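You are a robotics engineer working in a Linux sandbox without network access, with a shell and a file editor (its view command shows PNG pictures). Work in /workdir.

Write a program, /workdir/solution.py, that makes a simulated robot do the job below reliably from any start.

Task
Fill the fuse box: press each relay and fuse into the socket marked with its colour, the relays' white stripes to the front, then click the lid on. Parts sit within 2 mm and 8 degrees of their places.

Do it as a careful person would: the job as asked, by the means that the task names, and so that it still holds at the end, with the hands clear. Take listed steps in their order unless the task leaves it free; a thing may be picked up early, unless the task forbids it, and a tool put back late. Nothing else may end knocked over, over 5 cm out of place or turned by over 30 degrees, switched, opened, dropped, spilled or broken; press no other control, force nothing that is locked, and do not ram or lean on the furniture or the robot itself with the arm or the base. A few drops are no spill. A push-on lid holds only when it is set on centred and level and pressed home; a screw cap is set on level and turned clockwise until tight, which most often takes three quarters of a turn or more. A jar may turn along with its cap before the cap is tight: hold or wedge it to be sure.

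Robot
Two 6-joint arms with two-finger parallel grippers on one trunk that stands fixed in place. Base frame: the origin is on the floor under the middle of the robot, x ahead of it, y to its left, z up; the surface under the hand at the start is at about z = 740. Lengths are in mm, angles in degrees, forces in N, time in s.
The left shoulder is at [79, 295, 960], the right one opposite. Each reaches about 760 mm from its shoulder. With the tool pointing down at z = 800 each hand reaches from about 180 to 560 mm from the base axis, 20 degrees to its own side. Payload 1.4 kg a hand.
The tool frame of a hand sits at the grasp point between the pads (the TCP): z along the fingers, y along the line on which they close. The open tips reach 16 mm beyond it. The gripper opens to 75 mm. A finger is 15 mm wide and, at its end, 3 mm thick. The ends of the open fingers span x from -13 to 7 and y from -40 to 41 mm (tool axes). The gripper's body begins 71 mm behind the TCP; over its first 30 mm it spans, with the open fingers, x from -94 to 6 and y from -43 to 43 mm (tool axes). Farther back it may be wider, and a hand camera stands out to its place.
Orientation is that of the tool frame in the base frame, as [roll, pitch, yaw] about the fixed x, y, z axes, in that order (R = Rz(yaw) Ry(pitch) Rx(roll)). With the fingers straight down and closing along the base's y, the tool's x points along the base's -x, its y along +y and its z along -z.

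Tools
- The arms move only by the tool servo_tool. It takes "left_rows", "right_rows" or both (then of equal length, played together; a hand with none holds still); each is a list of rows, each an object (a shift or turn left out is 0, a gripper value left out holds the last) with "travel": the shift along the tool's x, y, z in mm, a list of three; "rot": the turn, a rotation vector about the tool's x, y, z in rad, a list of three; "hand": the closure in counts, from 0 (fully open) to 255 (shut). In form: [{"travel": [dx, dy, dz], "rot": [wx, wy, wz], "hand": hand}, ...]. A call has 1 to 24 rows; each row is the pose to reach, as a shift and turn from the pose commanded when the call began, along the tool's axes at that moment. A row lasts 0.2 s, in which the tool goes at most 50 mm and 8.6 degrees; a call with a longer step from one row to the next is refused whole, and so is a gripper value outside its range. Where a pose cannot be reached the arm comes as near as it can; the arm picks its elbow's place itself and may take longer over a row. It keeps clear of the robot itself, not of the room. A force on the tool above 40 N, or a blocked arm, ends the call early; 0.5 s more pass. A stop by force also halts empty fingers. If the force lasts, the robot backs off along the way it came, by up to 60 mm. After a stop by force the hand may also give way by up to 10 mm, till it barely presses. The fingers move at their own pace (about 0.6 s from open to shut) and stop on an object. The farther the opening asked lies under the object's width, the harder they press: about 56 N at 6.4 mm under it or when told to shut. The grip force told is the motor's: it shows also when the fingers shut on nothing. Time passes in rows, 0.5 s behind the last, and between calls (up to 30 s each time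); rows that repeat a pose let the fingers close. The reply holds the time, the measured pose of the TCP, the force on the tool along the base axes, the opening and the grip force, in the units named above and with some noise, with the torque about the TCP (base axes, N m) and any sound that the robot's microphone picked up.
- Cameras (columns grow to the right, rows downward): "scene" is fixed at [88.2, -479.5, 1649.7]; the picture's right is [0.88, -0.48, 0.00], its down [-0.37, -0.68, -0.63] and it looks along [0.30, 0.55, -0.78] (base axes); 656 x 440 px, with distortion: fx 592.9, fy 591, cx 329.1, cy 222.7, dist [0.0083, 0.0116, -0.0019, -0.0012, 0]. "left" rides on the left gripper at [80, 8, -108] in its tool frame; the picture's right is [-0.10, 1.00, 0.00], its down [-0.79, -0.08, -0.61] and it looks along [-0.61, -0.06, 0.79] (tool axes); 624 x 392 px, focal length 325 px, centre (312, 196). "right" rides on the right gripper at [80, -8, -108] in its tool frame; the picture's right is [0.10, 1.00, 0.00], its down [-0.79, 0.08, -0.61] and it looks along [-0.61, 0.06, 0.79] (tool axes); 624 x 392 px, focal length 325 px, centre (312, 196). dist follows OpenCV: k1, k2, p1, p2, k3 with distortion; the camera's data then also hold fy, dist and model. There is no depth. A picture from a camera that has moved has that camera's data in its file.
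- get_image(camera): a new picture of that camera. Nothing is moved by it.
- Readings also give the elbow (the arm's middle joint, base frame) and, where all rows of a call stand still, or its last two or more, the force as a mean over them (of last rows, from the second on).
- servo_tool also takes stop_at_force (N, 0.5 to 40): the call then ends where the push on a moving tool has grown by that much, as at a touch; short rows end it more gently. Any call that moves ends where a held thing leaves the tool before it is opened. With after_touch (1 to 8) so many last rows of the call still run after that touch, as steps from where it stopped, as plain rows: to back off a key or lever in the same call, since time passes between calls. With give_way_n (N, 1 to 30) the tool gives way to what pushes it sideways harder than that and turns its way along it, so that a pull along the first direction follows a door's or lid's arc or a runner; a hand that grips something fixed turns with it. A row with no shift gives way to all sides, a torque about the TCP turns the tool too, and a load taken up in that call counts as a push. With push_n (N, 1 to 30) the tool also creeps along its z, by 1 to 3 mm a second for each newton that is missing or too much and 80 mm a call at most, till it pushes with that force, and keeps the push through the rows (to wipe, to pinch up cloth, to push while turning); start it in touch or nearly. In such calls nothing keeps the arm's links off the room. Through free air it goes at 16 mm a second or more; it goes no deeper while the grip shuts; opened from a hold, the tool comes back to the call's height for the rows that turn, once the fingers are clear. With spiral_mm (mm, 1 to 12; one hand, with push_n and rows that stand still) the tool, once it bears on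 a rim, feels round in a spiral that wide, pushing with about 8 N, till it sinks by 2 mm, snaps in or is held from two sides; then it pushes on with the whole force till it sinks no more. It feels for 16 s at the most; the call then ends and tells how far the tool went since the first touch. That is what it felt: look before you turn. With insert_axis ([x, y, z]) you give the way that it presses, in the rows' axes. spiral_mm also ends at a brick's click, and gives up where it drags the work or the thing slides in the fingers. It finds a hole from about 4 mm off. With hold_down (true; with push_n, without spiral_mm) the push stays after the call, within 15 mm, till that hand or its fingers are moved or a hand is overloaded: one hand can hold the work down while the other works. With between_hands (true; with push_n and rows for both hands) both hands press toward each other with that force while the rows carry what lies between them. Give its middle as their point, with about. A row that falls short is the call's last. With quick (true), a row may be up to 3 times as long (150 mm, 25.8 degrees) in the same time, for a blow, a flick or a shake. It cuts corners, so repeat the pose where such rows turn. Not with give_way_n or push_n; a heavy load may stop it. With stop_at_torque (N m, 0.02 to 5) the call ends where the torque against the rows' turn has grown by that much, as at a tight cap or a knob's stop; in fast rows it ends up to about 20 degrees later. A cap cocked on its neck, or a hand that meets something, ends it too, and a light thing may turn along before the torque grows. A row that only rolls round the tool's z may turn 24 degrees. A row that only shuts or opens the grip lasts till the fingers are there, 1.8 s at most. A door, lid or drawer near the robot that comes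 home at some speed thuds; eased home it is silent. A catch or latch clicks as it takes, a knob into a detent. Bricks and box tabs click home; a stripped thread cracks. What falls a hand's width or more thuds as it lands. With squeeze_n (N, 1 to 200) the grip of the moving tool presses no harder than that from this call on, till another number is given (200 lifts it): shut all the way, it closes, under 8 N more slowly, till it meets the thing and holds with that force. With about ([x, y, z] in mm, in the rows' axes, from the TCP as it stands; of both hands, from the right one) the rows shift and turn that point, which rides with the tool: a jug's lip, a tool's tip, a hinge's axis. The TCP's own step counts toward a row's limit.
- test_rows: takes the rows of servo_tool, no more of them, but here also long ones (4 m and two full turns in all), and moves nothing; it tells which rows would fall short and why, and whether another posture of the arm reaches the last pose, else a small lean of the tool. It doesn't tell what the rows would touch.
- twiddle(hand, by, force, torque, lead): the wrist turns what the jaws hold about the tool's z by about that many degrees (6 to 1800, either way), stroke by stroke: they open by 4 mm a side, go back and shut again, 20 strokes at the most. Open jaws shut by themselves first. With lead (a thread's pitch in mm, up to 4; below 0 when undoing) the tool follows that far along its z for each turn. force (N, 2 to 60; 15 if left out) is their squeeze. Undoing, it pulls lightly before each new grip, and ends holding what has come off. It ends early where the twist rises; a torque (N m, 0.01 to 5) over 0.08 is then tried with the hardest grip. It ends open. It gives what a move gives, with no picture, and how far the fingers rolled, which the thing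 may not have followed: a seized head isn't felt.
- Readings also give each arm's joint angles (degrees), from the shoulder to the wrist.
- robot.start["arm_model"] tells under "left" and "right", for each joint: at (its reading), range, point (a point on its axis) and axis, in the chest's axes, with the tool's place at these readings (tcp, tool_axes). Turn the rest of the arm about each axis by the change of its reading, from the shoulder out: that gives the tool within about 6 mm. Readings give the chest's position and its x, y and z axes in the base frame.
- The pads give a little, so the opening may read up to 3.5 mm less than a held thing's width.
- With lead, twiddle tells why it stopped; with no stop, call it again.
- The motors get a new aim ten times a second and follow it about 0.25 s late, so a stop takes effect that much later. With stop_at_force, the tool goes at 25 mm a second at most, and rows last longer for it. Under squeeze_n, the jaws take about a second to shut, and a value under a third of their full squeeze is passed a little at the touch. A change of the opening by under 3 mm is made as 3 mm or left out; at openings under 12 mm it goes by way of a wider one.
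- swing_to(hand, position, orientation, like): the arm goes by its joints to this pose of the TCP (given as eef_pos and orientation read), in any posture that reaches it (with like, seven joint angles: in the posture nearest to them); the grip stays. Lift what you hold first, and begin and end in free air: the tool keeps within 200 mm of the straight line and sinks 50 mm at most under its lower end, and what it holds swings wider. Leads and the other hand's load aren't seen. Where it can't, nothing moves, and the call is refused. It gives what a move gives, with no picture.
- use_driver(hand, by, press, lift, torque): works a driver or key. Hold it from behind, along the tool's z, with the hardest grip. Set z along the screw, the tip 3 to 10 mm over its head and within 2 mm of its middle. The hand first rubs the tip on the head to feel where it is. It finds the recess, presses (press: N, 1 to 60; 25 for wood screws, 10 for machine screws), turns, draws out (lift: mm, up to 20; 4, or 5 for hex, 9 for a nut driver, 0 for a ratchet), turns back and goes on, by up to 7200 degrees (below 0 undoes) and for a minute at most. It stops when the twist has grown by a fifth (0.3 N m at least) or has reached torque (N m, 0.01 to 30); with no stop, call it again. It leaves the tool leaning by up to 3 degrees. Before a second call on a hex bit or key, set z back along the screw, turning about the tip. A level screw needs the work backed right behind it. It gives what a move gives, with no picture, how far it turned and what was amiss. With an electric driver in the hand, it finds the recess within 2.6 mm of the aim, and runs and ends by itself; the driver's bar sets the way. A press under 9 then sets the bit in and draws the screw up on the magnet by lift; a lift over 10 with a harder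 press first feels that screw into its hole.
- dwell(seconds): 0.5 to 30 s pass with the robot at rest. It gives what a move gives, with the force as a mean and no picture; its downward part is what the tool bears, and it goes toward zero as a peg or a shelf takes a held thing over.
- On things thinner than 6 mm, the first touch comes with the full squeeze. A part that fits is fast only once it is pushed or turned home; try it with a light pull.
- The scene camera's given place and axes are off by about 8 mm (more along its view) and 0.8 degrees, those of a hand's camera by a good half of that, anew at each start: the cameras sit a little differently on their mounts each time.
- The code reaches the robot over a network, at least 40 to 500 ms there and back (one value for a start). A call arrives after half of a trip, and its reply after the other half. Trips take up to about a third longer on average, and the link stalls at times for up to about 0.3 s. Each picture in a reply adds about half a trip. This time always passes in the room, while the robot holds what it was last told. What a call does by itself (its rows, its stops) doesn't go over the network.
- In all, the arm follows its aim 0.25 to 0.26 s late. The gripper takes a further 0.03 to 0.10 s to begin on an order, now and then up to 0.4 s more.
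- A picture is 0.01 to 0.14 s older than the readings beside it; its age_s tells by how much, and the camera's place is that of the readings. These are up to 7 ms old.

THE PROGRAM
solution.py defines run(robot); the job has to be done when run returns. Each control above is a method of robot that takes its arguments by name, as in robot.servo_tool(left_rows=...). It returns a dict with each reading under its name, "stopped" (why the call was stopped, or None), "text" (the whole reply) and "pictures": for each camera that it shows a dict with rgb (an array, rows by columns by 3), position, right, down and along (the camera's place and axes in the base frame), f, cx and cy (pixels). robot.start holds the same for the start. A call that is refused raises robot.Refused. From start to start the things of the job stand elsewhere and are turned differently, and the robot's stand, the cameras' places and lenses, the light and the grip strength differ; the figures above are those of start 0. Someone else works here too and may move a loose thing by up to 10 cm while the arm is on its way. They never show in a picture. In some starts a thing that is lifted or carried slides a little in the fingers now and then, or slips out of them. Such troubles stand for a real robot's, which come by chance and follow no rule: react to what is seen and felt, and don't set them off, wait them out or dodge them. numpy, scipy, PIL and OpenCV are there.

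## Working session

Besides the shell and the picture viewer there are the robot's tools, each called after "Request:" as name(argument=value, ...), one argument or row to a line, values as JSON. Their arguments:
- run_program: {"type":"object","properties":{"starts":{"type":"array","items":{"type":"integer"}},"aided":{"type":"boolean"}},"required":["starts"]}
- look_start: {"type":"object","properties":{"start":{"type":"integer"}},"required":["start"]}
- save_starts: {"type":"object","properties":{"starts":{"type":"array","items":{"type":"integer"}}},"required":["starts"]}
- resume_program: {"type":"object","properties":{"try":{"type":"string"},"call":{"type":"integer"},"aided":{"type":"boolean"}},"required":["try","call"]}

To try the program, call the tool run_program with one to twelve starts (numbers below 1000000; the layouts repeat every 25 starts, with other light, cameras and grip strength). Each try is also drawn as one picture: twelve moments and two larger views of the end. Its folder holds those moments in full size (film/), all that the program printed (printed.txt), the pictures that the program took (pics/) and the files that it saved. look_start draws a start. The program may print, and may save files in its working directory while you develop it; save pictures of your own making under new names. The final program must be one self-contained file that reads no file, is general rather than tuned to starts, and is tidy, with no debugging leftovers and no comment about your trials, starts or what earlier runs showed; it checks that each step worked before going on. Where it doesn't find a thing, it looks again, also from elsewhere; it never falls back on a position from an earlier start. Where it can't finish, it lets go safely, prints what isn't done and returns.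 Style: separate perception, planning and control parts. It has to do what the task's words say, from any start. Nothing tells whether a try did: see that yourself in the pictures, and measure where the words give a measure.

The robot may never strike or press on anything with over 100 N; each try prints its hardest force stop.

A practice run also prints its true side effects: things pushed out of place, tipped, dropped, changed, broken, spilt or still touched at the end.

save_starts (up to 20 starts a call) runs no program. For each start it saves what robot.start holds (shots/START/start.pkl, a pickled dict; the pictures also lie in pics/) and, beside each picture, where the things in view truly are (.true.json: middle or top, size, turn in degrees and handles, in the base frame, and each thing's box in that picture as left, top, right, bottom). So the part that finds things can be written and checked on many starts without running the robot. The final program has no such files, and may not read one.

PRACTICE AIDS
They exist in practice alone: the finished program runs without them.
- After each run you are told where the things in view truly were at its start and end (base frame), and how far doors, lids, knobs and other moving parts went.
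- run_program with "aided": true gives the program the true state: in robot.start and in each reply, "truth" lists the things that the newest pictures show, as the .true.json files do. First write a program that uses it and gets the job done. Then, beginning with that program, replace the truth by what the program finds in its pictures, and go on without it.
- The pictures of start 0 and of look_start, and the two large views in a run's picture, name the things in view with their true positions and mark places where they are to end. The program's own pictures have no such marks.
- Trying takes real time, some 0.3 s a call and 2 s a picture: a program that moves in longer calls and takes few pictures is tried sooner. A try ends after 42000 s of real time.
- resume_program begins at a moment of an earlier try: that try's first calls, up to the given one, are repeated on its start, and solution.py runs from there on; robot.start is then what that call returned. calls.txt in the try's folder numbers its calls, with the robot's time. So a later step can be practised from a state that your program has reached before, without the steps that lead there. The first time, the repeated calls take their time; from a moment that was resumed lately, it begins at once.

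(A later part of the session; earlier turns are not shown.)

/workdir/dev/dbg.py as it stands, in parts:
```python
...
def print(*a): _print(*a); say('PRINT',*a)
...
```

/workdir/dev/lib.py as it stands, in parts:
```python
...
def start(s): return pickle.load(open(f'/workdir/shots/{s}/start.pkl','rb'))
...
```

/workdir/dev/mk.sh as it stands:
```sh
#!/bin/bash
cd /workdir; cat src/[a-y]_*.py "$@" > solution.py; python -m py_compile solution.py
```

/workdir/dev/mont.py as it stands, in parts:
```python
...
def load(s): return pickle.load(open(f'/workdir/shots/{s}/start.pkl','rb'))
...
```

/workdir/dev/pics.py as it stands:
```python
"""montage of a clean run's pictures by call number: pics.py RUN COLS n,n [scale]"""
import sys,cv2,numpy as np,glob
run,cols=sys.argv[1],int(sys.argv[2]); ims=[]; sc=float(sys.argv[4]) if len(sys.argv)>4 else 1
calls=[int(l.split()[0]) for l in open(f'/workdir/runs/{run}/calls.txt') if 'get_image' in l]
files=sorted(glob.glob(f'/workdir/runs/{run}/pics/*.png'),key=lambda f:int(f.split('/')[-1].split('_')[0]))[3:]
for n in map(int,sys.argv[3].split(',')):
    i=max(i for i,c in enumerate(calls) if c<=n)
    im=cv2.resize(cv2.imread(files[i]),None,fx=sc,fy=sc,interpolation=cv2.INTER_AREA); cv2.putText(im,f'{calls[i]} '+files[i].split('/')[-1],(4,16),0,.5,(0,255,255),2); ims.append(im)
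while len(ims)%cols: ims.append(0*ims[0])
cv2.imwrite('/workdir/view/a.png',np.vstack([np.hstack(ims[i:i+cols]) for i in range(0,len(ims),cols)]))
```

View /workdir/runs/060_start178/film.png

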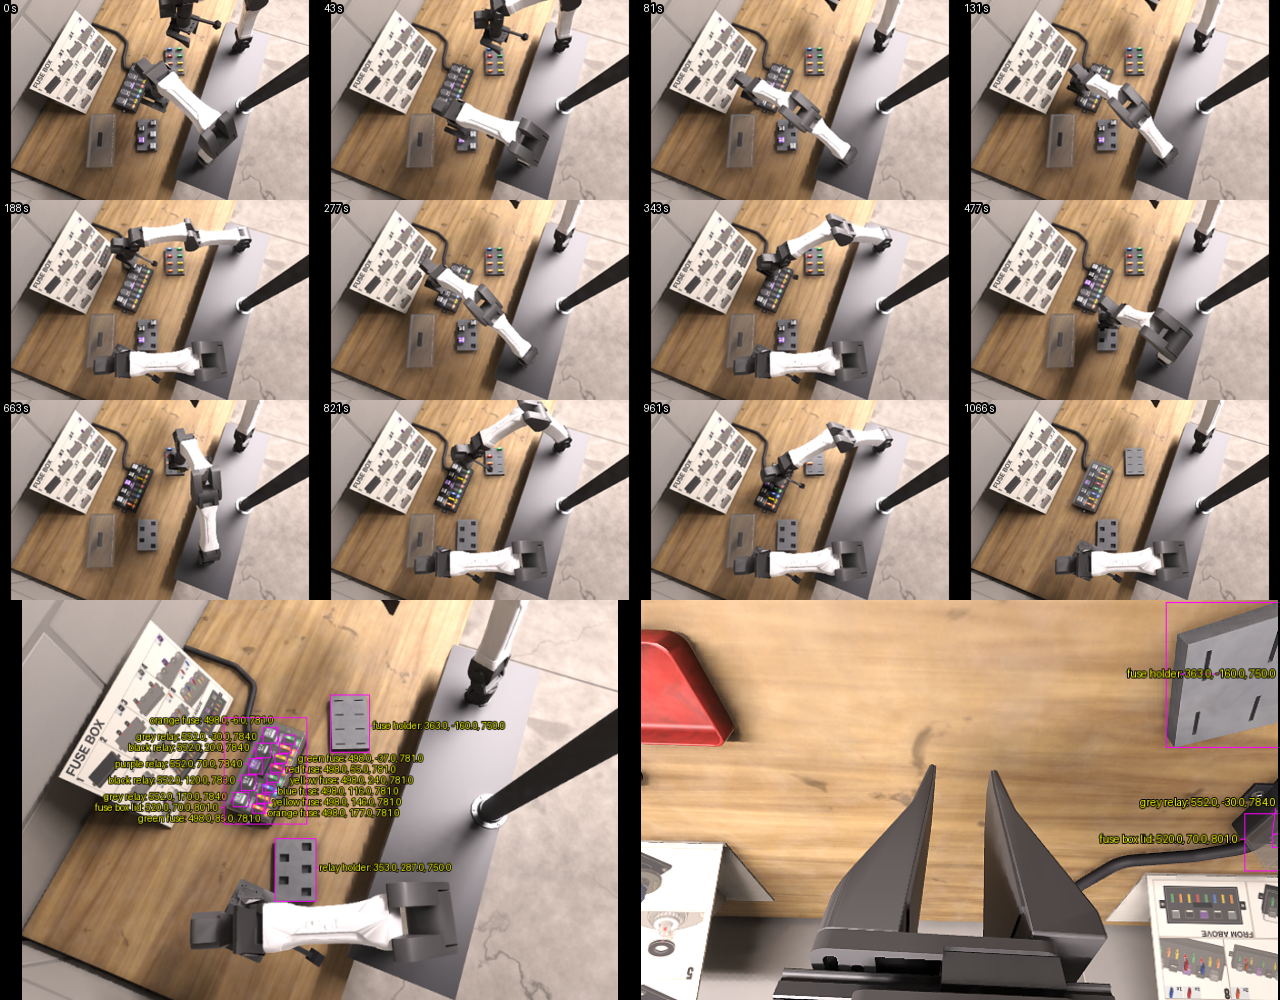

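```bash
cd /workdir && python - <<'E'
import json,glob,numpy as np
for run in ('060_start178','060_start171'):
    calls=[l.split() for l in open(f'runs/{run}/calls.txt') if l[0].isdigit()]
    t=[float(c[1]) for c in calls]; d=np.diff([0]+t)
    print(run,'long calls',[(c[0],c[3],round(x,1)) for c,x in zip(calls,d) if x>7])
    print(' '.join(c[0] for c in calls if c[3]=='dwell'))
E
grep -l "was stopped on its way" runs/*/trace.txt runs/*/printed.txt 2>/dev/null | head -20; grep -h -B4 "was stopped on its way" runs/0[45]*/trace.txt | grep "REPLY" | cut -c1-330 | head -12
```

```text
060_start178 long calls [('7', 'servo_tool', np.float64(7.1)), ('98', 'servo_tool', np.float64(19.9)), ('444', 'servo_tool', np.float64(7.2)), ('446', 'servo_tool', np.float64(8.1))]

060_start171 long calls [('93', 'servo_tool', np.float64(7.6)), ('319', 'servo_tool', np.float64(7.4))]

runs/026_start9/trace.txt
runs/053_start152/trace.txt
runs/055_start104/trace.txt
runs/055_start113/trace.txt
runs/057_start114/trace.txt
runs/026_start9/printed.txt
runs/030_start105/printed.txt
runs/034_start114/printed.txt
runs/041_start143/printed.txt
runs/053_start152/printed.txt
runs/055_start104/printed.txt
runs/055_start113/printed.txt
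runs/057_start114/printed.txt
runs/060_start171/printed.txt
runs/060_start178/printed.txt
[541 1456s] REPLY ['left hand out of reach, approached as far as the arm can: row 6 (row 6: the arm is stretched; short by 21.0 mm and 0.0 degrees)']
[542 1458s] REPLY ['left hand out of reach, approached as far as the arm can: row 1 (row 1: the arm is stretched; short by 13.0 mm and 0.0 degrees)']
[543 1459s] REPLY ['left hand out of reach, approached as far as the arm can: row 1 (row 1: the arm is stretched; short by 11.0 mm and 0.0 degrees)']
[544 1460s] REPLY ['left hand out of reach, approached as far as the arm can: row 1 (row 1: the arm is stretched; short by 10.0 mm and 0.0 degrees)']
[545 1460s] REPLY ['left hand out of reach, approached as far as the arm can: row 1 (row 1: the arm is stretched; short by 6.0 mm and 0.0 degrees)']
[546 1461s] REPLY ['left hand out of reach, approached as far as the arm can: row 1 (row 1: the arm is stretched; short by 10.0 mm and 0.0 degrees)']
[547 1462s] REPLY ['left hand out of reach, approached as far as the arm can: row 1 (row 1: the arm is stretched; short by 14.0 mm and 0.0 degrees)']
[548 1463s] REPLY ['left hand out of reach, approached as far as the arm can: row 1 (row 1: the arm is stretched; short by 14.0 mm and 0.0 degrees)']
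[549 1464s] REPLY ['left hand out of reach, approached as far as the arm can: row 1 (row 1: the arm is stretched; short by 14.0 mm and 0.0 degrees)']
[550 1465s] REPLY ['left hand out of reach, approached as far as the arm can: row 1 (row 1: the arm is stretched; short by 14.0 mm and 0.0 degrees)']
[551 1466s] REPLY ['left hand out of reach, approached as far as the arm can: row 1 (row 1: the arm is stretched; short by 14.0 mm and 0.0 degrees)']
[552 1467s] REPLY ['left hand out of reach, approached as far as the arm can: row 1 (row 1: the arm is stretched; short by 14.0 mm and 0.0 degrees)']
```

```bash
cd /workdir && dev/mk.sh dev/dbg.py && tail -3 solution.py
```

```text
    finally:
        say('END cpu %.0f'%(time.process_time()-t0),'pictures',sum(e['name']=='get_image' for e in LOG))
        pickle.dump(LOG,open('log.pkl','wb'))
```

Request:
run_program(
  starts=[178,171,179],
  aided=true,
)

```text
start 178: the program ran to its end; ended at 916 s after 397 calls; force stops 0; side effects: none; picture: runs/062_start178/film.png
truly, at the start (base frame, mm): grey relay middle [326.0, 277.0, 767.0], turned -69.0 degrees; black relay middle [346.0, 223.0, 767.0], turned -69.0 degrees; purple relay middle [369.0, 325.0, 767.0], turned -69.0 degrees; black relay middle [390.0, 271.0, 767.0], turned -69.0 degrees; grey relay middle [305.0, 331.0, 767.0], turned -69.0 degrees; orange fuse middle [364.0, -85.0, 765.0], turned -68.0 degrees; yellow fuse middle [310.0, -107.0, 765.0], turned -68.0 degrees; blue fuse middle [416.0, -214.0, 765.0], turned -68.0 degrees; green fuse middle [345.0, -192.0, 765.0], turned -68.0 degrees; red fuse middle [398.0, -171.0, 765.0], turned -68.0 degrees; yellow fuse middle [327.0, -150.0, 765.0], turned -68.0 degrees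; orange fuse middle [381.0, -128.0, 765.0], turned -68.0 degrees; green fuse middle [362.0, -235.0, 765.0], turned -68.0 degrees; fuse box lid middle [561.0, 395.0, 773.0], turned -69.0 degrees; fuse holder middle [363.0, -160.0, 750.0], turned -68.0 degrees; relay holder middle [353.0, 287.0, 750.0], turned -69.0 degrees
truly, at the end (base frame, mm): grey relay middle [552.0, 170.0, 783.0], turned -90.0 degrees; black relay middle [552.0, 120.0, 783.0], turned -91.0 degrees; purple relay middle [552.0, 70.0, 783.0], turned -90.0 degrees; black relay middle [552.0, 20.0, 783.0], turned -90.0 degrees; grey relay middle [552.0, -30.0, 784.0], turned -90.0 degrees; orange fuse middle [498.0, 177.0, 781.0], turned -90.0 degrees; yellow fuse middle [498.0, 146.0, 781.0], turned -90.0 degrees; blue fuse middle [498.0, 116.0, 781.0], turned -90.0 degrees; green fuse middle [498.0, -37.0, 781.0], turned -90.0 degrees; red fuse middle [498.0, 55.0, 781.0], turned -90.0 degrees; yellow fuse middle [498.0, 24.0, 781.0], turned -90.0 degrees; orange fuse middle [498.0, -6.0, 781.0], turned -90.0 degrees; green fuse middle [498.0, 85.0, 781.0], turned -90.0 degrees; fuse box lid middle [520.0, 70.0, 801.0], turned -90.0 degrees; relay holder middle [353.0, 286.0, 750.0], turned -69.0 degrees; fuse holder middle [363.0, -160.0, 750.0], turned -68.0 degrees
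Setback: the lid slipped out of the fingers.
All relays and fuses are in and the lid is on.

start 171: the program ran to its end; ended at 754 s after 378 calls; force stops 0; side effects: none; picture: runs/062_start171/film.png
truly, at the start (base frame, mm): grey relay middle [412.0, 208.0, 767.0], turned -73.0 degrees; black relay middle [429.0, 153.0, 767.0], turned -73.0 degrees; purple relay middle [458.0, 253.0, 767.0], turned -73.0 degrees; black relay middle [476.0, 198.0, 767.0], turned -73.0 degrees; grey relay middle [394.0, 264.0, 767.0], turned -73.0 degrees; orange fuse middle [391.0, -237.0, 765.0], turned -55.0 degrees; yellow fuse middle [343.0, -270.0, 765.0], turned -55.0 degrees; blue fuse middle [470.0, -350.0, 765.0], turned -55.0 degrees; green fuse middle [396.0, -345.0, 765.0], turned -55.0 degrees; red fuse middle [444.0, -312.0, 765.0], turned -55.0 degrees; yellow fuse middle [370.0, -308.0, 765.0], turned -55.0 degrees; orange fuse middle [417.0, -274.0, 765.0], turned -55.0 degrees; green fuse middle [422.0, -383.0, 765.0], turned -55.0 degrees; fuse box lid middle [620.0, 287.0, 773.0], turned -91.0 degrees; fuse holder middle [407.0, -310.0, 750.0], turned -55.0 degrees; relay holder middle [439.0, 217.0, 750.0], turned -73.0 degrees
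truly, at the end (base frame, mm): grey relay middle [552.0, 70.0, 784.0], turned -90.0 degrees; black relay middle [552.0, -80.0, 784.0], turned -89.0 degrees; purple relay middle [552.0, -30.0, 784.0], turned -90.0 degrees; black relay middle [552.0, 20.0, 783.0], turned -91.0 degrees; grey relay middle [552.0, -130.0, 784.0], turned -90.0 degrees; orange fuse middle [498.0, -106.0, 781.0], turned -90.0 degrees; yellow fuse middle [498.0, 46.0, 781.0], turned -90.0 degrees; blue fuse middle [498.0, 16.0, 781.0], turned -90.0 degrees; green fuse middle [498.0, -15.0, 781.0], turned -90.0 degrees; red fuse middle [498.0, -45.0, 781.0], turned -90.0 degrees; yellow fuse middle [498.0, -76.0, 781.0], turned -90.0 degrees; orange fuse middle [498.0, 77.0, 781.0], turned -90.0 degrees; green fuse middle [498.0, -137.0, 781.0], turned -90.0 degrees; fuse box lid middle [520.0, -30.0, 801.0], turned -90.0 degrees; fuse holder middle [407.0, -310.0, 750.0], turned -55.0 degrees; relay holder middle [439.0, 217.0, 750.0], turned -73.0 degrees
All relays and fuses are in and the lid is on.

start 179: the program ran to its end; ended at 972 s after 477 calls; force stops 1, the hardest at 43 N; side effects: none; picture: runs/062_start179/film.png
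truly, at the start (base frame, mm): grey relay middle [316.0, 321.0, 767.0], turned -73.0 degrees; black relay middle [333.0, 265.0, 767.0], turned -73.0 degrees; purple relay middle [363.0, 366.0, 767.0], turned -73.0 degrees; black relay middle [380.0, 310.0, 767.0], turned -73.0 degrees; grey relay middle [299.0, 376.0, 767.0], turned -73.0 degrees; orange fuse middle [589.0, -62.0, 744.0], turned -55.0 degrees; yellow fuse middle [292.0, -44.0, 765.0], turned -59.0 degrees; blue fuse middle [413.0, -132.0, 765.0], turned -59.0 degrees; green fuse middle [340.0, -123.0, 765.0], turned -59.0 degrees; red fuse middle [389.0, -93.0, 765.0], turned -59.0 degrees; yellow fuse middle [316.0, -84.0, 765.0], turned -59.0 degrees; orange fuse middle [366.0, -54.0, 765.0], turned -59.0 degrees; green fuse middle [364.0, -162.0, 765.0], turned -59.0 degrees; fuse box lid middle [590.0, 429.0, 773.0], turned -82.0 degrees; relay holder middle [344.0, 329.0, 750.0], turned -73.0 degrees; scrap tray middle [405.0, -670.0, 754.0], turned -90.0 degrees
truly, at the end (base frame, mm): grey relay middle [552.0, 220.0, 784.0], turned -90.0 degrees; black relay middle [552.0, 170.0, 784.0], turned -90.0 degrees; purple relay middle [552.0, 120.0, 783.0], turned -91.0 degrees; black relay middle [552.0, 70.0, 784.0], turned -91.0 degrees; grey relay middle [552.0, 20.0, 784.0], turned -90.0 degrees; orange fuse middle [498.0, 227.0, 781.0], turned -90.0 degrees; yellow fuse middle [498.0, 74.0, 781.0], turned -90.0 degrees; blue fuse middle [498.0, 166.0, 781.0], turned -90.0 degrees; green fuse middle [498.0, 13.0, 781.0], turned -90.0 degrees; red fuse middle [498.0, 105.0, 781.0], turned -90.0 degrees; yellow fuse middle [498.0, 196.0, 781.0], turned -90.0 degrees; orange fuse middle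 [498.0, 44.0, 781.0], turned -90.0 degrees; green fuse middle [498.0, 135.0, 781.0], turned -90.0 degrees; fuse box lid middle [520.0, 120.0, 801.0], turned -90.0 degrees; relay holder middle [344.0, 330.0, 750.0], turned -73.0 degrees; scrap tray middle [405.0, -670.0, 754.0], turned -90.0 degrees
All relays and fuses are in and the lid is on.
```

```bash
cd /workdir && cp keep/solution058.py solution.py && for s in 178 171 179; do echo == $s; grep -h "REPLY\|PRINT" runs/062_start$s/trace.txt | grep -v "snap\|click" | cut -c1-300 | head -24; done
```

```text
== 178
[376 860s] REPLY ['stopped in row 4 (left hand): the held thing left the tool; the commanded pose is now the measured one']
[376 860s] PRINT Setback: the lid slipped out of the fingers.
[397 916s] PRINT All relays and fuses are in and the lid is on.
== 171
[378 754s] PRINT All relays and fuses are in and the lid is on.
== 179
[277 574s] REPLY ['stopped in row 4 (left hand): the force on the tool passed its limit at 43 N (the readings are from after the stop); the commanded pose is now the measured one']
[477 972s] PRINT All relays and fuses are in and the lid is on.
```

```bash
cd /workdir && cmp solution.py keep/solution058.py && echo clean; cat > dev/t148.py <<'E'
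import json,glob,sys,numpy as np
run,a,b=sys.argv[1],int(sys.argv[2]),int(sys.argv[3])
calls=[l.split() for l in open(f'/workdir/runs/{run}/calls.txt') if l[0].isdigit()]
files=sorted(glob.glob(f'/workdir/runs/{run}/pics/*.json'),key=lambda f:int(f.split('/')[-1].split('_')[0]))[3:]
i=0; last=0; out=''
for c in calls:
    n,t=int(c[0]),float(c[1]); s=f'{n}:{t-last:.0f}'; last=t
    if c[3]=='get_image':
        d=json.load(open(files[i])); p=d.get('position') or d.get('camera',{}).get('position')
        s=f"[{n} {t:.0f}s {files[i].split('_')[-1][0].upper()} {np.round(p).astype(int).tolist()}]"; i+=1
    if a<=n<=b: out+=s+' '
print(out)
E
python dev/t148.py 060_start178 60 200; echo; python dev/t148.py 060_start171 80 110; echo; grep -h -B12 "force on the tool" runs/062_start179/trace.txt | cut -c1-170
```

```text
clean
60:4 [61 142s L [418, 19, 847]] 62:6 [63 149s L [429, 21, 859]] 64:2 65:2 [66 154s L [429, 19, 900]] 67:5 68:5 [69 165s R [421, 21, 912]] 70:3 [71 168s R [423, 19, 877]] 72:3 73:2 74:2 75:2 [76 178s R [421, -37, 878]] 77:4 [78 182s R [415, -34, 831]] 79:6 [80 189s R [460, -24, 901]] 81:3 82:1 83:2 84:1 85:1 86:2 87:4 88:3 89:2 90:2 91:5 92:3 [93 218s L [399, 324, 1011]] 94:5 [95 224s L [248, 33, 1018]] 96:4 [97 229s L [296, 24, 938]] 98:20 [99 249s L [242, 28, 901]] 100:2 [101 252s L [243, 21, 870]] 102:4 103:2 104:2 105:4 [106 264s L [428, 118, 910]] 107:4 [108 268s L [418, 116, 873]] 109:6 [110 274s L [436, 120, 884]] 111:4 112:2 [113 280s L [421, 117, 871]] 114:6 [115 287s L [438, 120, 882]] 116:2 117:2 [118 292s L [438, 119, 922]] 119:3 [120 296s L [427, 115, 916]] 121:2 [122 299s L [431, 119, 887]] 123:4 124:2 125:2 126:3 [127 309s L [432, 20, 885]] 128:4 [129 314s L [417, 15, 843]] 130:6 [131 320s L [426, 20, 854]] 132:2 133:2 [134 325s L [427, 19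, 893]] 135:5 136:5 [137 336s R [421, 18, 906]] 138:3 [139 339s R [421, 18, 876]] 140:3 141:2 142:2 143:2 [144 349s R [420, -35, 882]] 145:3 [146 353s R [413, -30, 841]] 147:6 [148 359s R [421, -31, 850]] 149:3 150:2 151:2 152:2 153:2 [154 371s R [422, -31, 885]] 155:6 156:3 [157 380s L [280, 233, 890]] 158:2 [159 383s L [276, 228, 857]] 160:3 161:2 162:2 163:4 [164 395s L [430, 20, 891]] 165:3 [166 398s L [416, 14, 844]] 167:6 [168 404s L [428, 19, 857]] 169:3 170:2 171:2 172:2 173:3 [174 416s L [429, 20, 891]] 175:5 [176 422s L [258, 284, 910]] 177:2 [178 425s L [262, 285, 873]] 179:3 180:2 181:2 182:4 [183 436s L [432, 66, 906]] 184:3 [185 440s L [422, 70, 863]] 186:6 [187 446s L [437, 71, 873]] 188:3 189:2 [190 452s L [421, 70, 864]] 191:6 [192 458s L [436, 70, 872]] 193:3 194:2 195:2 196:2 197:2 [198 470s L [435, 70, 906]] 199:4 [200 475s L [242, 181, 907]] 

80:1 81:2 82:3 [83 166s R [428, -95, 879]] 84:3 [85 170s R [418, -95, 834]] 86:5 [87 175s R [428, -95, 845]] 88:3 89:2 90:1 91:2 [92 183s R [427, -94, 878]] 93:8 94:3 [95 194s L [332, 217, 883]] 96:2 [97 196s L [335, 220, 847]] 98:2 99:1 100:2 101:4 [102 205s L [424, -28, 880]] 103:2 [104 208s L [417, -30, 866]] 105:5 [106 213s L [432, -29, 874]] 107:3 108:2 109:2 110:2 

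[259 538s]   seat fuse place 8 of the fuse box (green) blue rise 8.0 False
[259 538s] CARRY left blue from fuse box (-22.55, -106.68) to fuse place 3 of the fuse box lean 28 room 39
[262 547s]   see fuse box left [539.04 119.78 775.88  -0.     0.    -0.99] sup 0.94 831 sag [ 0.35 -4.23]
[264 549s]   see fuse box left [539.23 120.88 775.63  -0.     0.    -0.82] sup 0.95 985 sag [ 0.37 -4.24]
[266 554s]   took [ 0.06 -0.59  0.35 -0.2   0.04 -0.03] gap 7.9
[269 558s]   held [ 0.89 -0.52 -0.54 -0.56 -0.34 -0.38] sup 0.83 50
[269 558s]   see fuse box left [535.74 120.92 773.45   0.    -0.    -1.11] sup 0.90 1251 sag [ 0.31 -4.35]
[271 562s]   held [ 2.49 -0.58 -0.09 -0.1  -4.97 -0.37] sup 0.85 53
[271 562s]   see fuse box left [535.46 119.07 772.9    0.    -0.    -1.17] sup 0.90 1152 sag [ 0.02 -4.29]
[273 567s]   held [ 1.03 -0.48 -0.31 -0.48 -1.09 -0.38] sup 0.87 53
[273 567s]   inbox [-21.5   45.22   7.25   0.17   3.16  -0.17] F [ 3.2 -1.2  4.6] lead [-2.53 -0.37 -1.4 ]
[273 567s] ENTRY fuse left aimed 2 [-7.   0.6] [ 1.05 -0.5   7.25  0.17  3.16 -0.17]
[277 574s] REPLY ['stopped in row 4 (left hand): the force on the tool passed its limit at 43 N (the readings are from after the stop); the commanded pose is now the meas
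```

```bash
cd /workdir && cat > solution.py <<'E'
def run(robot):
    print("\n".join(l for l in robot.start["text"].split("\n") if not l.startswith(("left_", "chest", "left joints"))))
E
SC=1 python dev/pics.py 060_start178 3 76,78,80,93,95,97 0.62
```

```text
(no output)
```

Request:
resume_program(
  try="060_start178",
  call=79,
  aided=true,
)

```text
start 178: the program ran to its end; ended at 189 s after 0 calls; force stops 0; side effects: relay4 is still touched; picture: runs/063_start178/film.png
truly, at the start (base frame, mm): grey relay middle [326.0, 277.0, 767.0], turned -69.0 degrees; black relay middle [346.0, 223.0, 767.0], turned -69.0 degrees; purple relay middle [369.0, 325.0, 767.0], turned -69.0 degrees; black relay middle [390.0, 271.0, 767.0], turned -69.0 degrees; grey relay middle [305.0, 331.0, 767.0], turned -69.0 degrees; orange fuse middle [364.0, -85.0, 765.0], turned -68.0 degrees; yellow fuse middle [310.0, -107.0, 765.0], turned -68.0 degrees; blue fuse middle [416.0, -214.0, 765.0], turned -68.0 degrees; green fuse middle [345.0, -192.0, 765.0], turned -68.0 degrees; red fuse middle [398.0, -171.0, 765.0], turned -68.0 degrees; yellow fuse middle [327.0, -150.0, 765.0], turned -68.0 degrees; orange fuse middle [381.0, -128.0, 765.0], turned -68.0 degrees; green fuse middle [362.0, -235.0, 765.0], turned -68.0 degrees; fuse box lid middle [561.0, 395.0, 773.0], turned -69.0 degrees; fuse holder middle [363.0, -160.0, 750.0], turned -68.0 degrees; relay holder middle [353.0, 287.0, 750.0], turned -69.0 degrees
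truly, at the end (base frame, mm): grey relay middle [552.0, 170.0, 784.0], turned -90.0 degrees; black relay middle [346.0, 223.0, 767.0], turned -69.0 degrees; purple relay middle [369.0, 325.0, 767.0], turned -69.0 degrees; black relay middle [390.0, 271.0, 767.0], turned -69.0 degrees; grey relay middle [559.0, -29.0, 796.0], turned -91.0 degrees; orange fuse middle [364.0, -85.0, 765.0], turned -68.0 degrees; yellow fuse middle [310.0, -107.0, 765.0], turned -68.0 degrees; blue fuse middle [416.0, -214.0, 765.0], turned -68.0 degrees; green fuse middle [345.0, -192.0, 765.0], turned -68.0 degrees; red fuse middle [398.0, -171.0, 765.0], turned -68.0 degrees; yellow fuse middle [327.0, -150.0, 765.0], turned -68.0 degrees; orange fuse middle [381.0, -128.0, 765.0], turned -68.0 degrees; green fuse middle [362.0, -235.0, 765.0], turned -68.0 degrees; fuse box lid middle [561.0, 395.0, 773.0], turned -69.0 degrees; relay holder middle [353.0, 287.0, 750.0], turned -69.0 degrees; fuse holder middle [363.0, -160.0, 750.0], turned -68.0 degrees
time_s: 188.4
right_eef_pos: [579.3, -8.4, 850.1]
right_orientation: [176.4, 28.6, -179.0]
right_ft_force: [-3.8, -3.5, 34.2]
right_wrist_torque: [-0.25, 0.84, 0.2]
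right_finger_gap: 26.9
right_grip_force: 53.0
right_joint angles: [30.4, 74.1, 0.0, 18.2, 60.7, 100.3, 25.9]
right_elbow: [296.0, -162.0, 1033.0]
right hand out of reach, approached as far as the arm can: row 19 (row 19: the arm can't take that pose from this posture; short by 6.0 mm and 4.0 degrees)
right joints allow a turn about the tool's z of: [90.0, 0.0]
```

View /workdir/view/a.png

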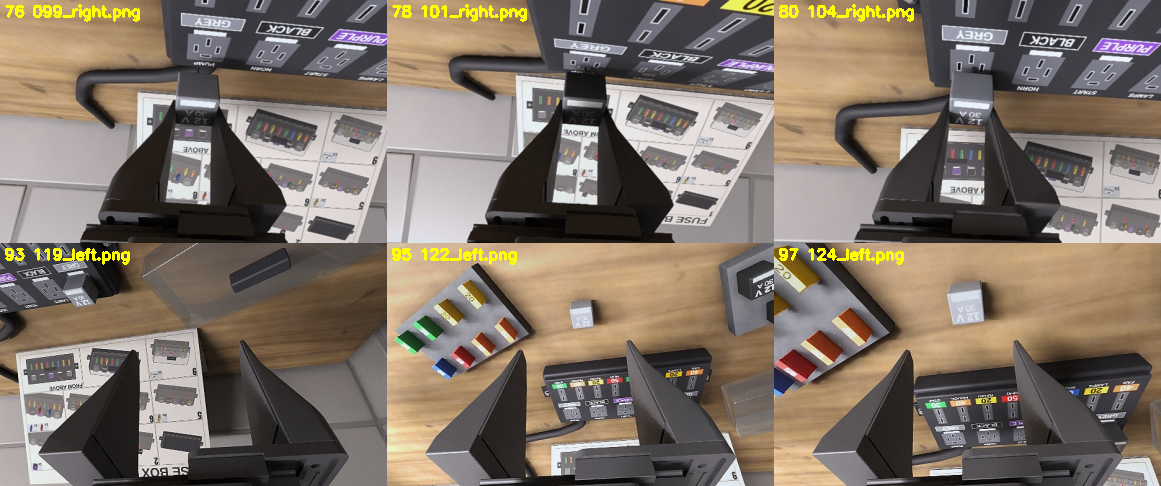

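```bash
cd /workdir && cp solution.py dev/probe.py && cp keep/solution058.py solution.py
```

```text
(no output)
```

```bash
cd /workdir && python - <<'E'
import itertools
for run in ('060_start171','062_start171'):
    calls=[l.split() for l in open(f'runs/{run}/calls.txt') if l[0].isdigit()]
    out=[]
    for k,g in itertools.groupby(calls,key=lambda c:c[3]):
        g=list(g)
        if k=='servo_tool' and len(g)>=5 or k=='dwell': out.append(f'{k[0]}{g[0][0]}+{len(g)}')
    print(run,' '.join(out))
E
python dev/t148.py 060_start171 1 30; python dev/t148.py 060_start171 296 328
```

```text
060_start171 s22+5 s68+5 s107+6 s131+5 s141+5 s151+8 s190+5 s200+5 s311+5 s321+8
062_start171 s22+5 s68+5 s88+5 s108+6 s128+5 s138+5 s148+6 s223+5 s233+5 s248+5 s285+8 s332+5 s362+5 s372+7
1:3 2:4 [3 7s L [328, 39, 1004]] 4:6 5:4 [6 17s R [318, -34, 1006]] 7:6 8:2 [9 26s L [338, 281, 1041]] 10:4 [11 30s R [323, -236, 1050]] 12:4 [13 34s R [301, -312, 1047]] 14:2 [15 36s R [303, -383, 1048]] 16:2 [17 39s R [252, -316, 1047]] 18:4 [19 43s L [274, 230, 899]] 20:2 [21 45s L [277, 231, 867]] 22:3 23:1 24:2 25:2 26:4 [27 56s L [433, 25, 894]] 28:2 [29 59s L [413, 24, 856]] 30:5 
296:2 [297 557s R [372, -152, 878]] 298:5 [299 563s R [390, -150, 885]] 300:3 301:2 302:1 303:2 [304 571s R [389, -150, 920]] 305:3 [306 574s L [398, 331, 1012]] 307:3 [308 577s L [493, 295, 917]] 309:2 [310 579s L [492, 295, 883]] 311:3 312:1 313:2 314:4 315:4 [316 592s L [391, -28, 934]] 317:7 [318 599s L [390, -27, 903]] 319:7 [320 607s L [391, -28, 894]] 321:3 322:2 323:2 324:2 325:2 326:1 327:2 328:4 
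```

```bash
cd /workdir && python dev/t148.py 060_start171 102 175; python dev/t148.py 060_start171 176 296 | tr ' ' '\n' | grep -c . ; python dev/t148.py 060_start171 205 260
```

```text
[102 205s L [424, -28, 880]] 103:2 [104 208s L [417, -30, 866]] 105:5 [106 213s L [432, -29, 874]] 107:3 108:2 109:2 110:2 111:2 112:2 [113 224s L [430, -27, 892]] 114:2 115:1 116:3 [117 230s L [333, 216, 1040]] 118:3 [119 234s L [296, 177, 910]] 120:2 [121 236s L [300, 176, 873]] 122:3 123:2 124:2 125:3 [126 245s L [432, 73, 907]] 127:3 [128 248s L [417, 72, 862]] 129:5 [130 253s L [433, 73, 872]] 131:3 132:1 133:2 134:1 135:2 [136 263s L [433, 73, 905]] 137:4 [138 266s R [319, -354, 881]] 139:2 [140 269s R [326, -357, 847]] 141:3 142:1 143:2 144:4 145:4 [146 283s R [366, 56, 874]] 147:3 [148 286s R [366, 61, 842]] 149:5 [150 292s R [374, 61, 847]] 151:3 152:2 153:2 154:2 155:2 156:2 157:1 158:2 [159 306s R [373, 61, 882]] 160:5 [161 311s R [260, -351, 908]] 162:2 [163 313s R [259, -349, 874]] 164:3 165:1 166:2 167:4 [168 323s R [389, -58, 909]] 169:4 [170 326s R [371, -61, 865]] 171:6 [172 333s R [385, -59, 873]] 173:2 174:2 [175 337s R [385, -60, 912]] 
316
[205 395s R [376, -1, 898]] 206:3 [207 398s R [368, -1, 853]] 208:5 [209 403s R [381, 2, 862]] 210:3 211:2 212:1 213:2 [214 411s R [381, 2, 898]] 215:5 [216 416s R [307, -428, 901]] 217:2 [218 418s R [309, -424, 864]] 219:3 220:1 221:2 222:4 [223 428s R [378, -30, 898]] 224:3 [225 431s R [368, -32, 855]] 226:5 [227 437s R [380, -27, 862]] 228:3 229:2 230:1 231:2 [232 444s R [379, -27, 898]] 233:5 [234 450s R [358, -383, 909]] 235:2 [236 452s R [360, -390, 872]] 237:3 238:1 239:2 240:4 [241 461s R [384, -63, 904]] 242:3 [243 464s R [369, -60, 864]] 244:5 [245 469s R [384, -59, 872]] 246:3 247:2 248:1 249:2 [250 477s R [383, -58,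 905]] 251:4 [252 481s R [283, -388, 906]] 253:2 [254 483s R [286, -384, 872]] 255:3 256:1 257:2 258:3 [259 492s R [385, -91, 907]] 260:3 
```

```bash
cd /workdir && sed 's/("left_", "chest", "left joints")/("right_", "chest", "right joints")/' dev/probe.py > solution.py && cat solution.py
```

```text
def run(robot):
    print("\n".join(l for l in robot.start["text"].split("\n") if not l.startswith(("right_", "chest", "right joints"))))
```

Request:
resume_program(
  try="060_start171",
  call=114,
  aided=true,
)

```text
start 171: the program ran to its end; ended at 226 s after 0 calls; force stops 0; side effects: none; picture: runs/064_start171/film.png
truly, at the start (base frame, mm): grey relay middle [412.0, 208.0, 767.0], turned -73.0 degrees; black relay middle [429.0, 153.0, 767.0], turned -73.0 degrees; purple relay middle [458.0, 253.0, 767.0], turned -73.0 degrees; black relay middle [476.0, 198.0, 767.0], turned -73.0 degrees; grey relay middle [394.0, 264.0, 767.0], turned -73.0 degrees; orange fuse middle [391.0, -237.0, 765.0], turned -55.0 degrees; yellow fuse middle [343.0, -270.0, 765.0], turned -55.0 degrees; blue fuse middle [470.0, -350.0, 765.0], turned -55.0 degrees; green fuse middle [396.0, -345.0, 765.0], turned -55.0 degrees; red fuse middle [444.0, -312.0, 765.0], turned -55.0 degrees; yellow fuse middle [370.0, -308.0, 765.0], turned -55.0 degrees; orange fuse middle [417.0, -274.0, 765.0], turned -55.0 degrees; green fuse middle [422.0, -383.0, 765.0], turned -55.0 degrees; fuse box lid middle [620.0, 287.0, 773.0], turned -91.0 degrees; fuse holder middle [407.0, -310.0, 750.0], turned -55.0 degrees; relay holder middle [439.0, 217.0, 750.0], turned -73.0 degrees
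truly, at the end (base frame, mm): grey relay middle [412.0, 208.0, 767.0], turned -73.0 degrees; black relay middle [552.0, -80.0, 784.0], turned -89.0 degrees; purple relay middle [552.0, -30.0, 783.0], turned -90.0 degrees; black relay middle [552.0, 20.0, 783.0], turned -91.0 degrees; grey relay middle [552.0, -130.0, 784.0], turned -90.0 degrees; orange fuse middle [391.0, -237.0, 765.0], turned -55.0 degrees; yellow fuse middle [343.0, -270.0, 765.0], turned -55.0 degrees; blue fuse middle [470.0, -350.0, 765.0], turned -55.0 degrees; green fuse middle [396.0, -345.0, 765.0], turned -55.0 degrees; red fuse middle [444.0, -312.0, 765.0], turned -55.0 degrees; yellow fuse middle [370.0, -308.0, 765.0], turned -55.0 degrees; orange fuse middle [417.0, -274.0, 765.0], turned -55.0 degrees; green fuse middle [422.0, -383.0, 765.0], turned -55.0 degrees; fuse box lid middle [620.0, 287.0, 773.0], turned -91.0 degrees; fuse holder middle [407.0, -310.0, 750.0], turned -55.0 degrees; leaflet middle [806.0, -50.0, 873.0], turned -92.0 degrees
time_s: 226.0
left_eef_pos: [551.6, -31.8, 843.6]
left_orientation: [-178.9, 30.3, -178.1]
left_ft_force: [0.8, -1.4, -2.2]
left_wrist_torque: [0.04, -0.02, 0.0]
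left_finger_gap: 43.0
left_grip_force: 0.0
left_joint angles: [36.5, 76.3, 0.0, 15.1, 63.3, 107.4, 34.2]
left_elbow: [281.9, 135.1, 1022.1]
left hand out of reach, approached as far as the arm can: row 1 (row 1: the arm can't take that pose from this posture; short by 7.0 mm and 0.0 degrees)
left joints allow a turn about the tool's z of: [0.0, -80.0]
```

```bash
cd /workdir && cp keep/solution058.py solution.py && cmp solution.py runs/061_start183/solution.py && echo restored
```

```text
restored
```

Request:
run_program(
  starts=[184],
)

```text
start 184: the program ran to its end; ended at 672 s after 348 calls; force stops 0; side effects: none; picture: runs/065_start184/film.png
truly, at the start (base frame, mm): grey relay middle [330.0, 175.0, 767.0], turned -69.0 degrees; black relay middle [351.0, 121.0, 767.0], turned -69.0 degrees; purple relay middle [374.0, 223.0, 767.0], turned -69.0 degrees; black relay middle [395.0, 168.0, 767.0], turned -69.0 degrees; grey relay middle [309.0, 229.0, 767.0], turned -69.0 degrees; orange fuse middle [609.0, -209.0, 765.0], turned -81.0 degrees; yellow fuse middle [552.0, -219.0, 765.0], turned -81.0 degrees; blue fuse middle [632.0, -346.0, 765.0], turned -81.0 degrees; green fuse middle [567.0, -310.0, 765.0], turned -81.0 degrees; red fuse middle [624.0, -300.0, 765.0], turned -81.0 degrees; yellow fuse middle [559.0, -264.0, 765.0], turned -81.0 degrees; orange fuse middle [617.0, -255.0, 765.0], turned -81.0 degrees; green fuse middle [574.0, -355.0, 765.0], turned -81.0 degrees; fuse box lid middle [578.0, 358.0, 773.0], turned -64.0 degrees; relay holder middle [357.0, 185.0, 750.0], turned -69.0 degrees; scrap tray middle [405.0, -770.0, 754.0], turned -90.0 degrees
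truly, at the end (base frame, mm): grey relay middle [552.0, -80.0, 784.0], turned -89.0 degrees; black relay middle [552.0, -30.0, 784.0], turned -90.0 degrees; purple relay middle [552.0, 20.0, 783.0], turned -91.0 degrees; black relay middle [552.0, 70.0, 784.0], turned -90.0 degrees; grey relay middle [552.0, 120.0, 783.0], turned -90.0 degrees; orange fuse middle [498.0, 127.0, 781.0], turned -90.0 degrees; yellow fuse middle [498.0, 96.0, 781.0], turned -90.0 degrees; blue fuse middle [498.0, 66.0, 781.0], turned -90.0 degrees; green fuse middle [498.0, 35.0, 781.0], turned -90.0 degrees; red fuse middle [498.0, 5.0, 782.0], turned -90.0 degrees; yellow fuse middle [498.0, -26.0, 781.0], turned -90.0 degrees; orange fuse middle [498.0, -56.0, 781.0], turned -90.0 degrees; green fuse middle [498.0, -87.0, 781.0], turned -90.0 degrees; fuse box lid middle [520.0, 20.0, 801.0], turned -90.0 degrees; relay holder middle [357.0, 185.0, 750.0], turned -69.0 degrees; fuse holder middle [592.0, -282.0, 750.0], turned -80.0 degrees
All relays and fuses are in and the lid is on.
```

```bash
cd /workdir && cmp solution.py keep/solution058.py && cmp solution.py runs/*_start184/solution.py && echo identical
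```

```text
identical
```

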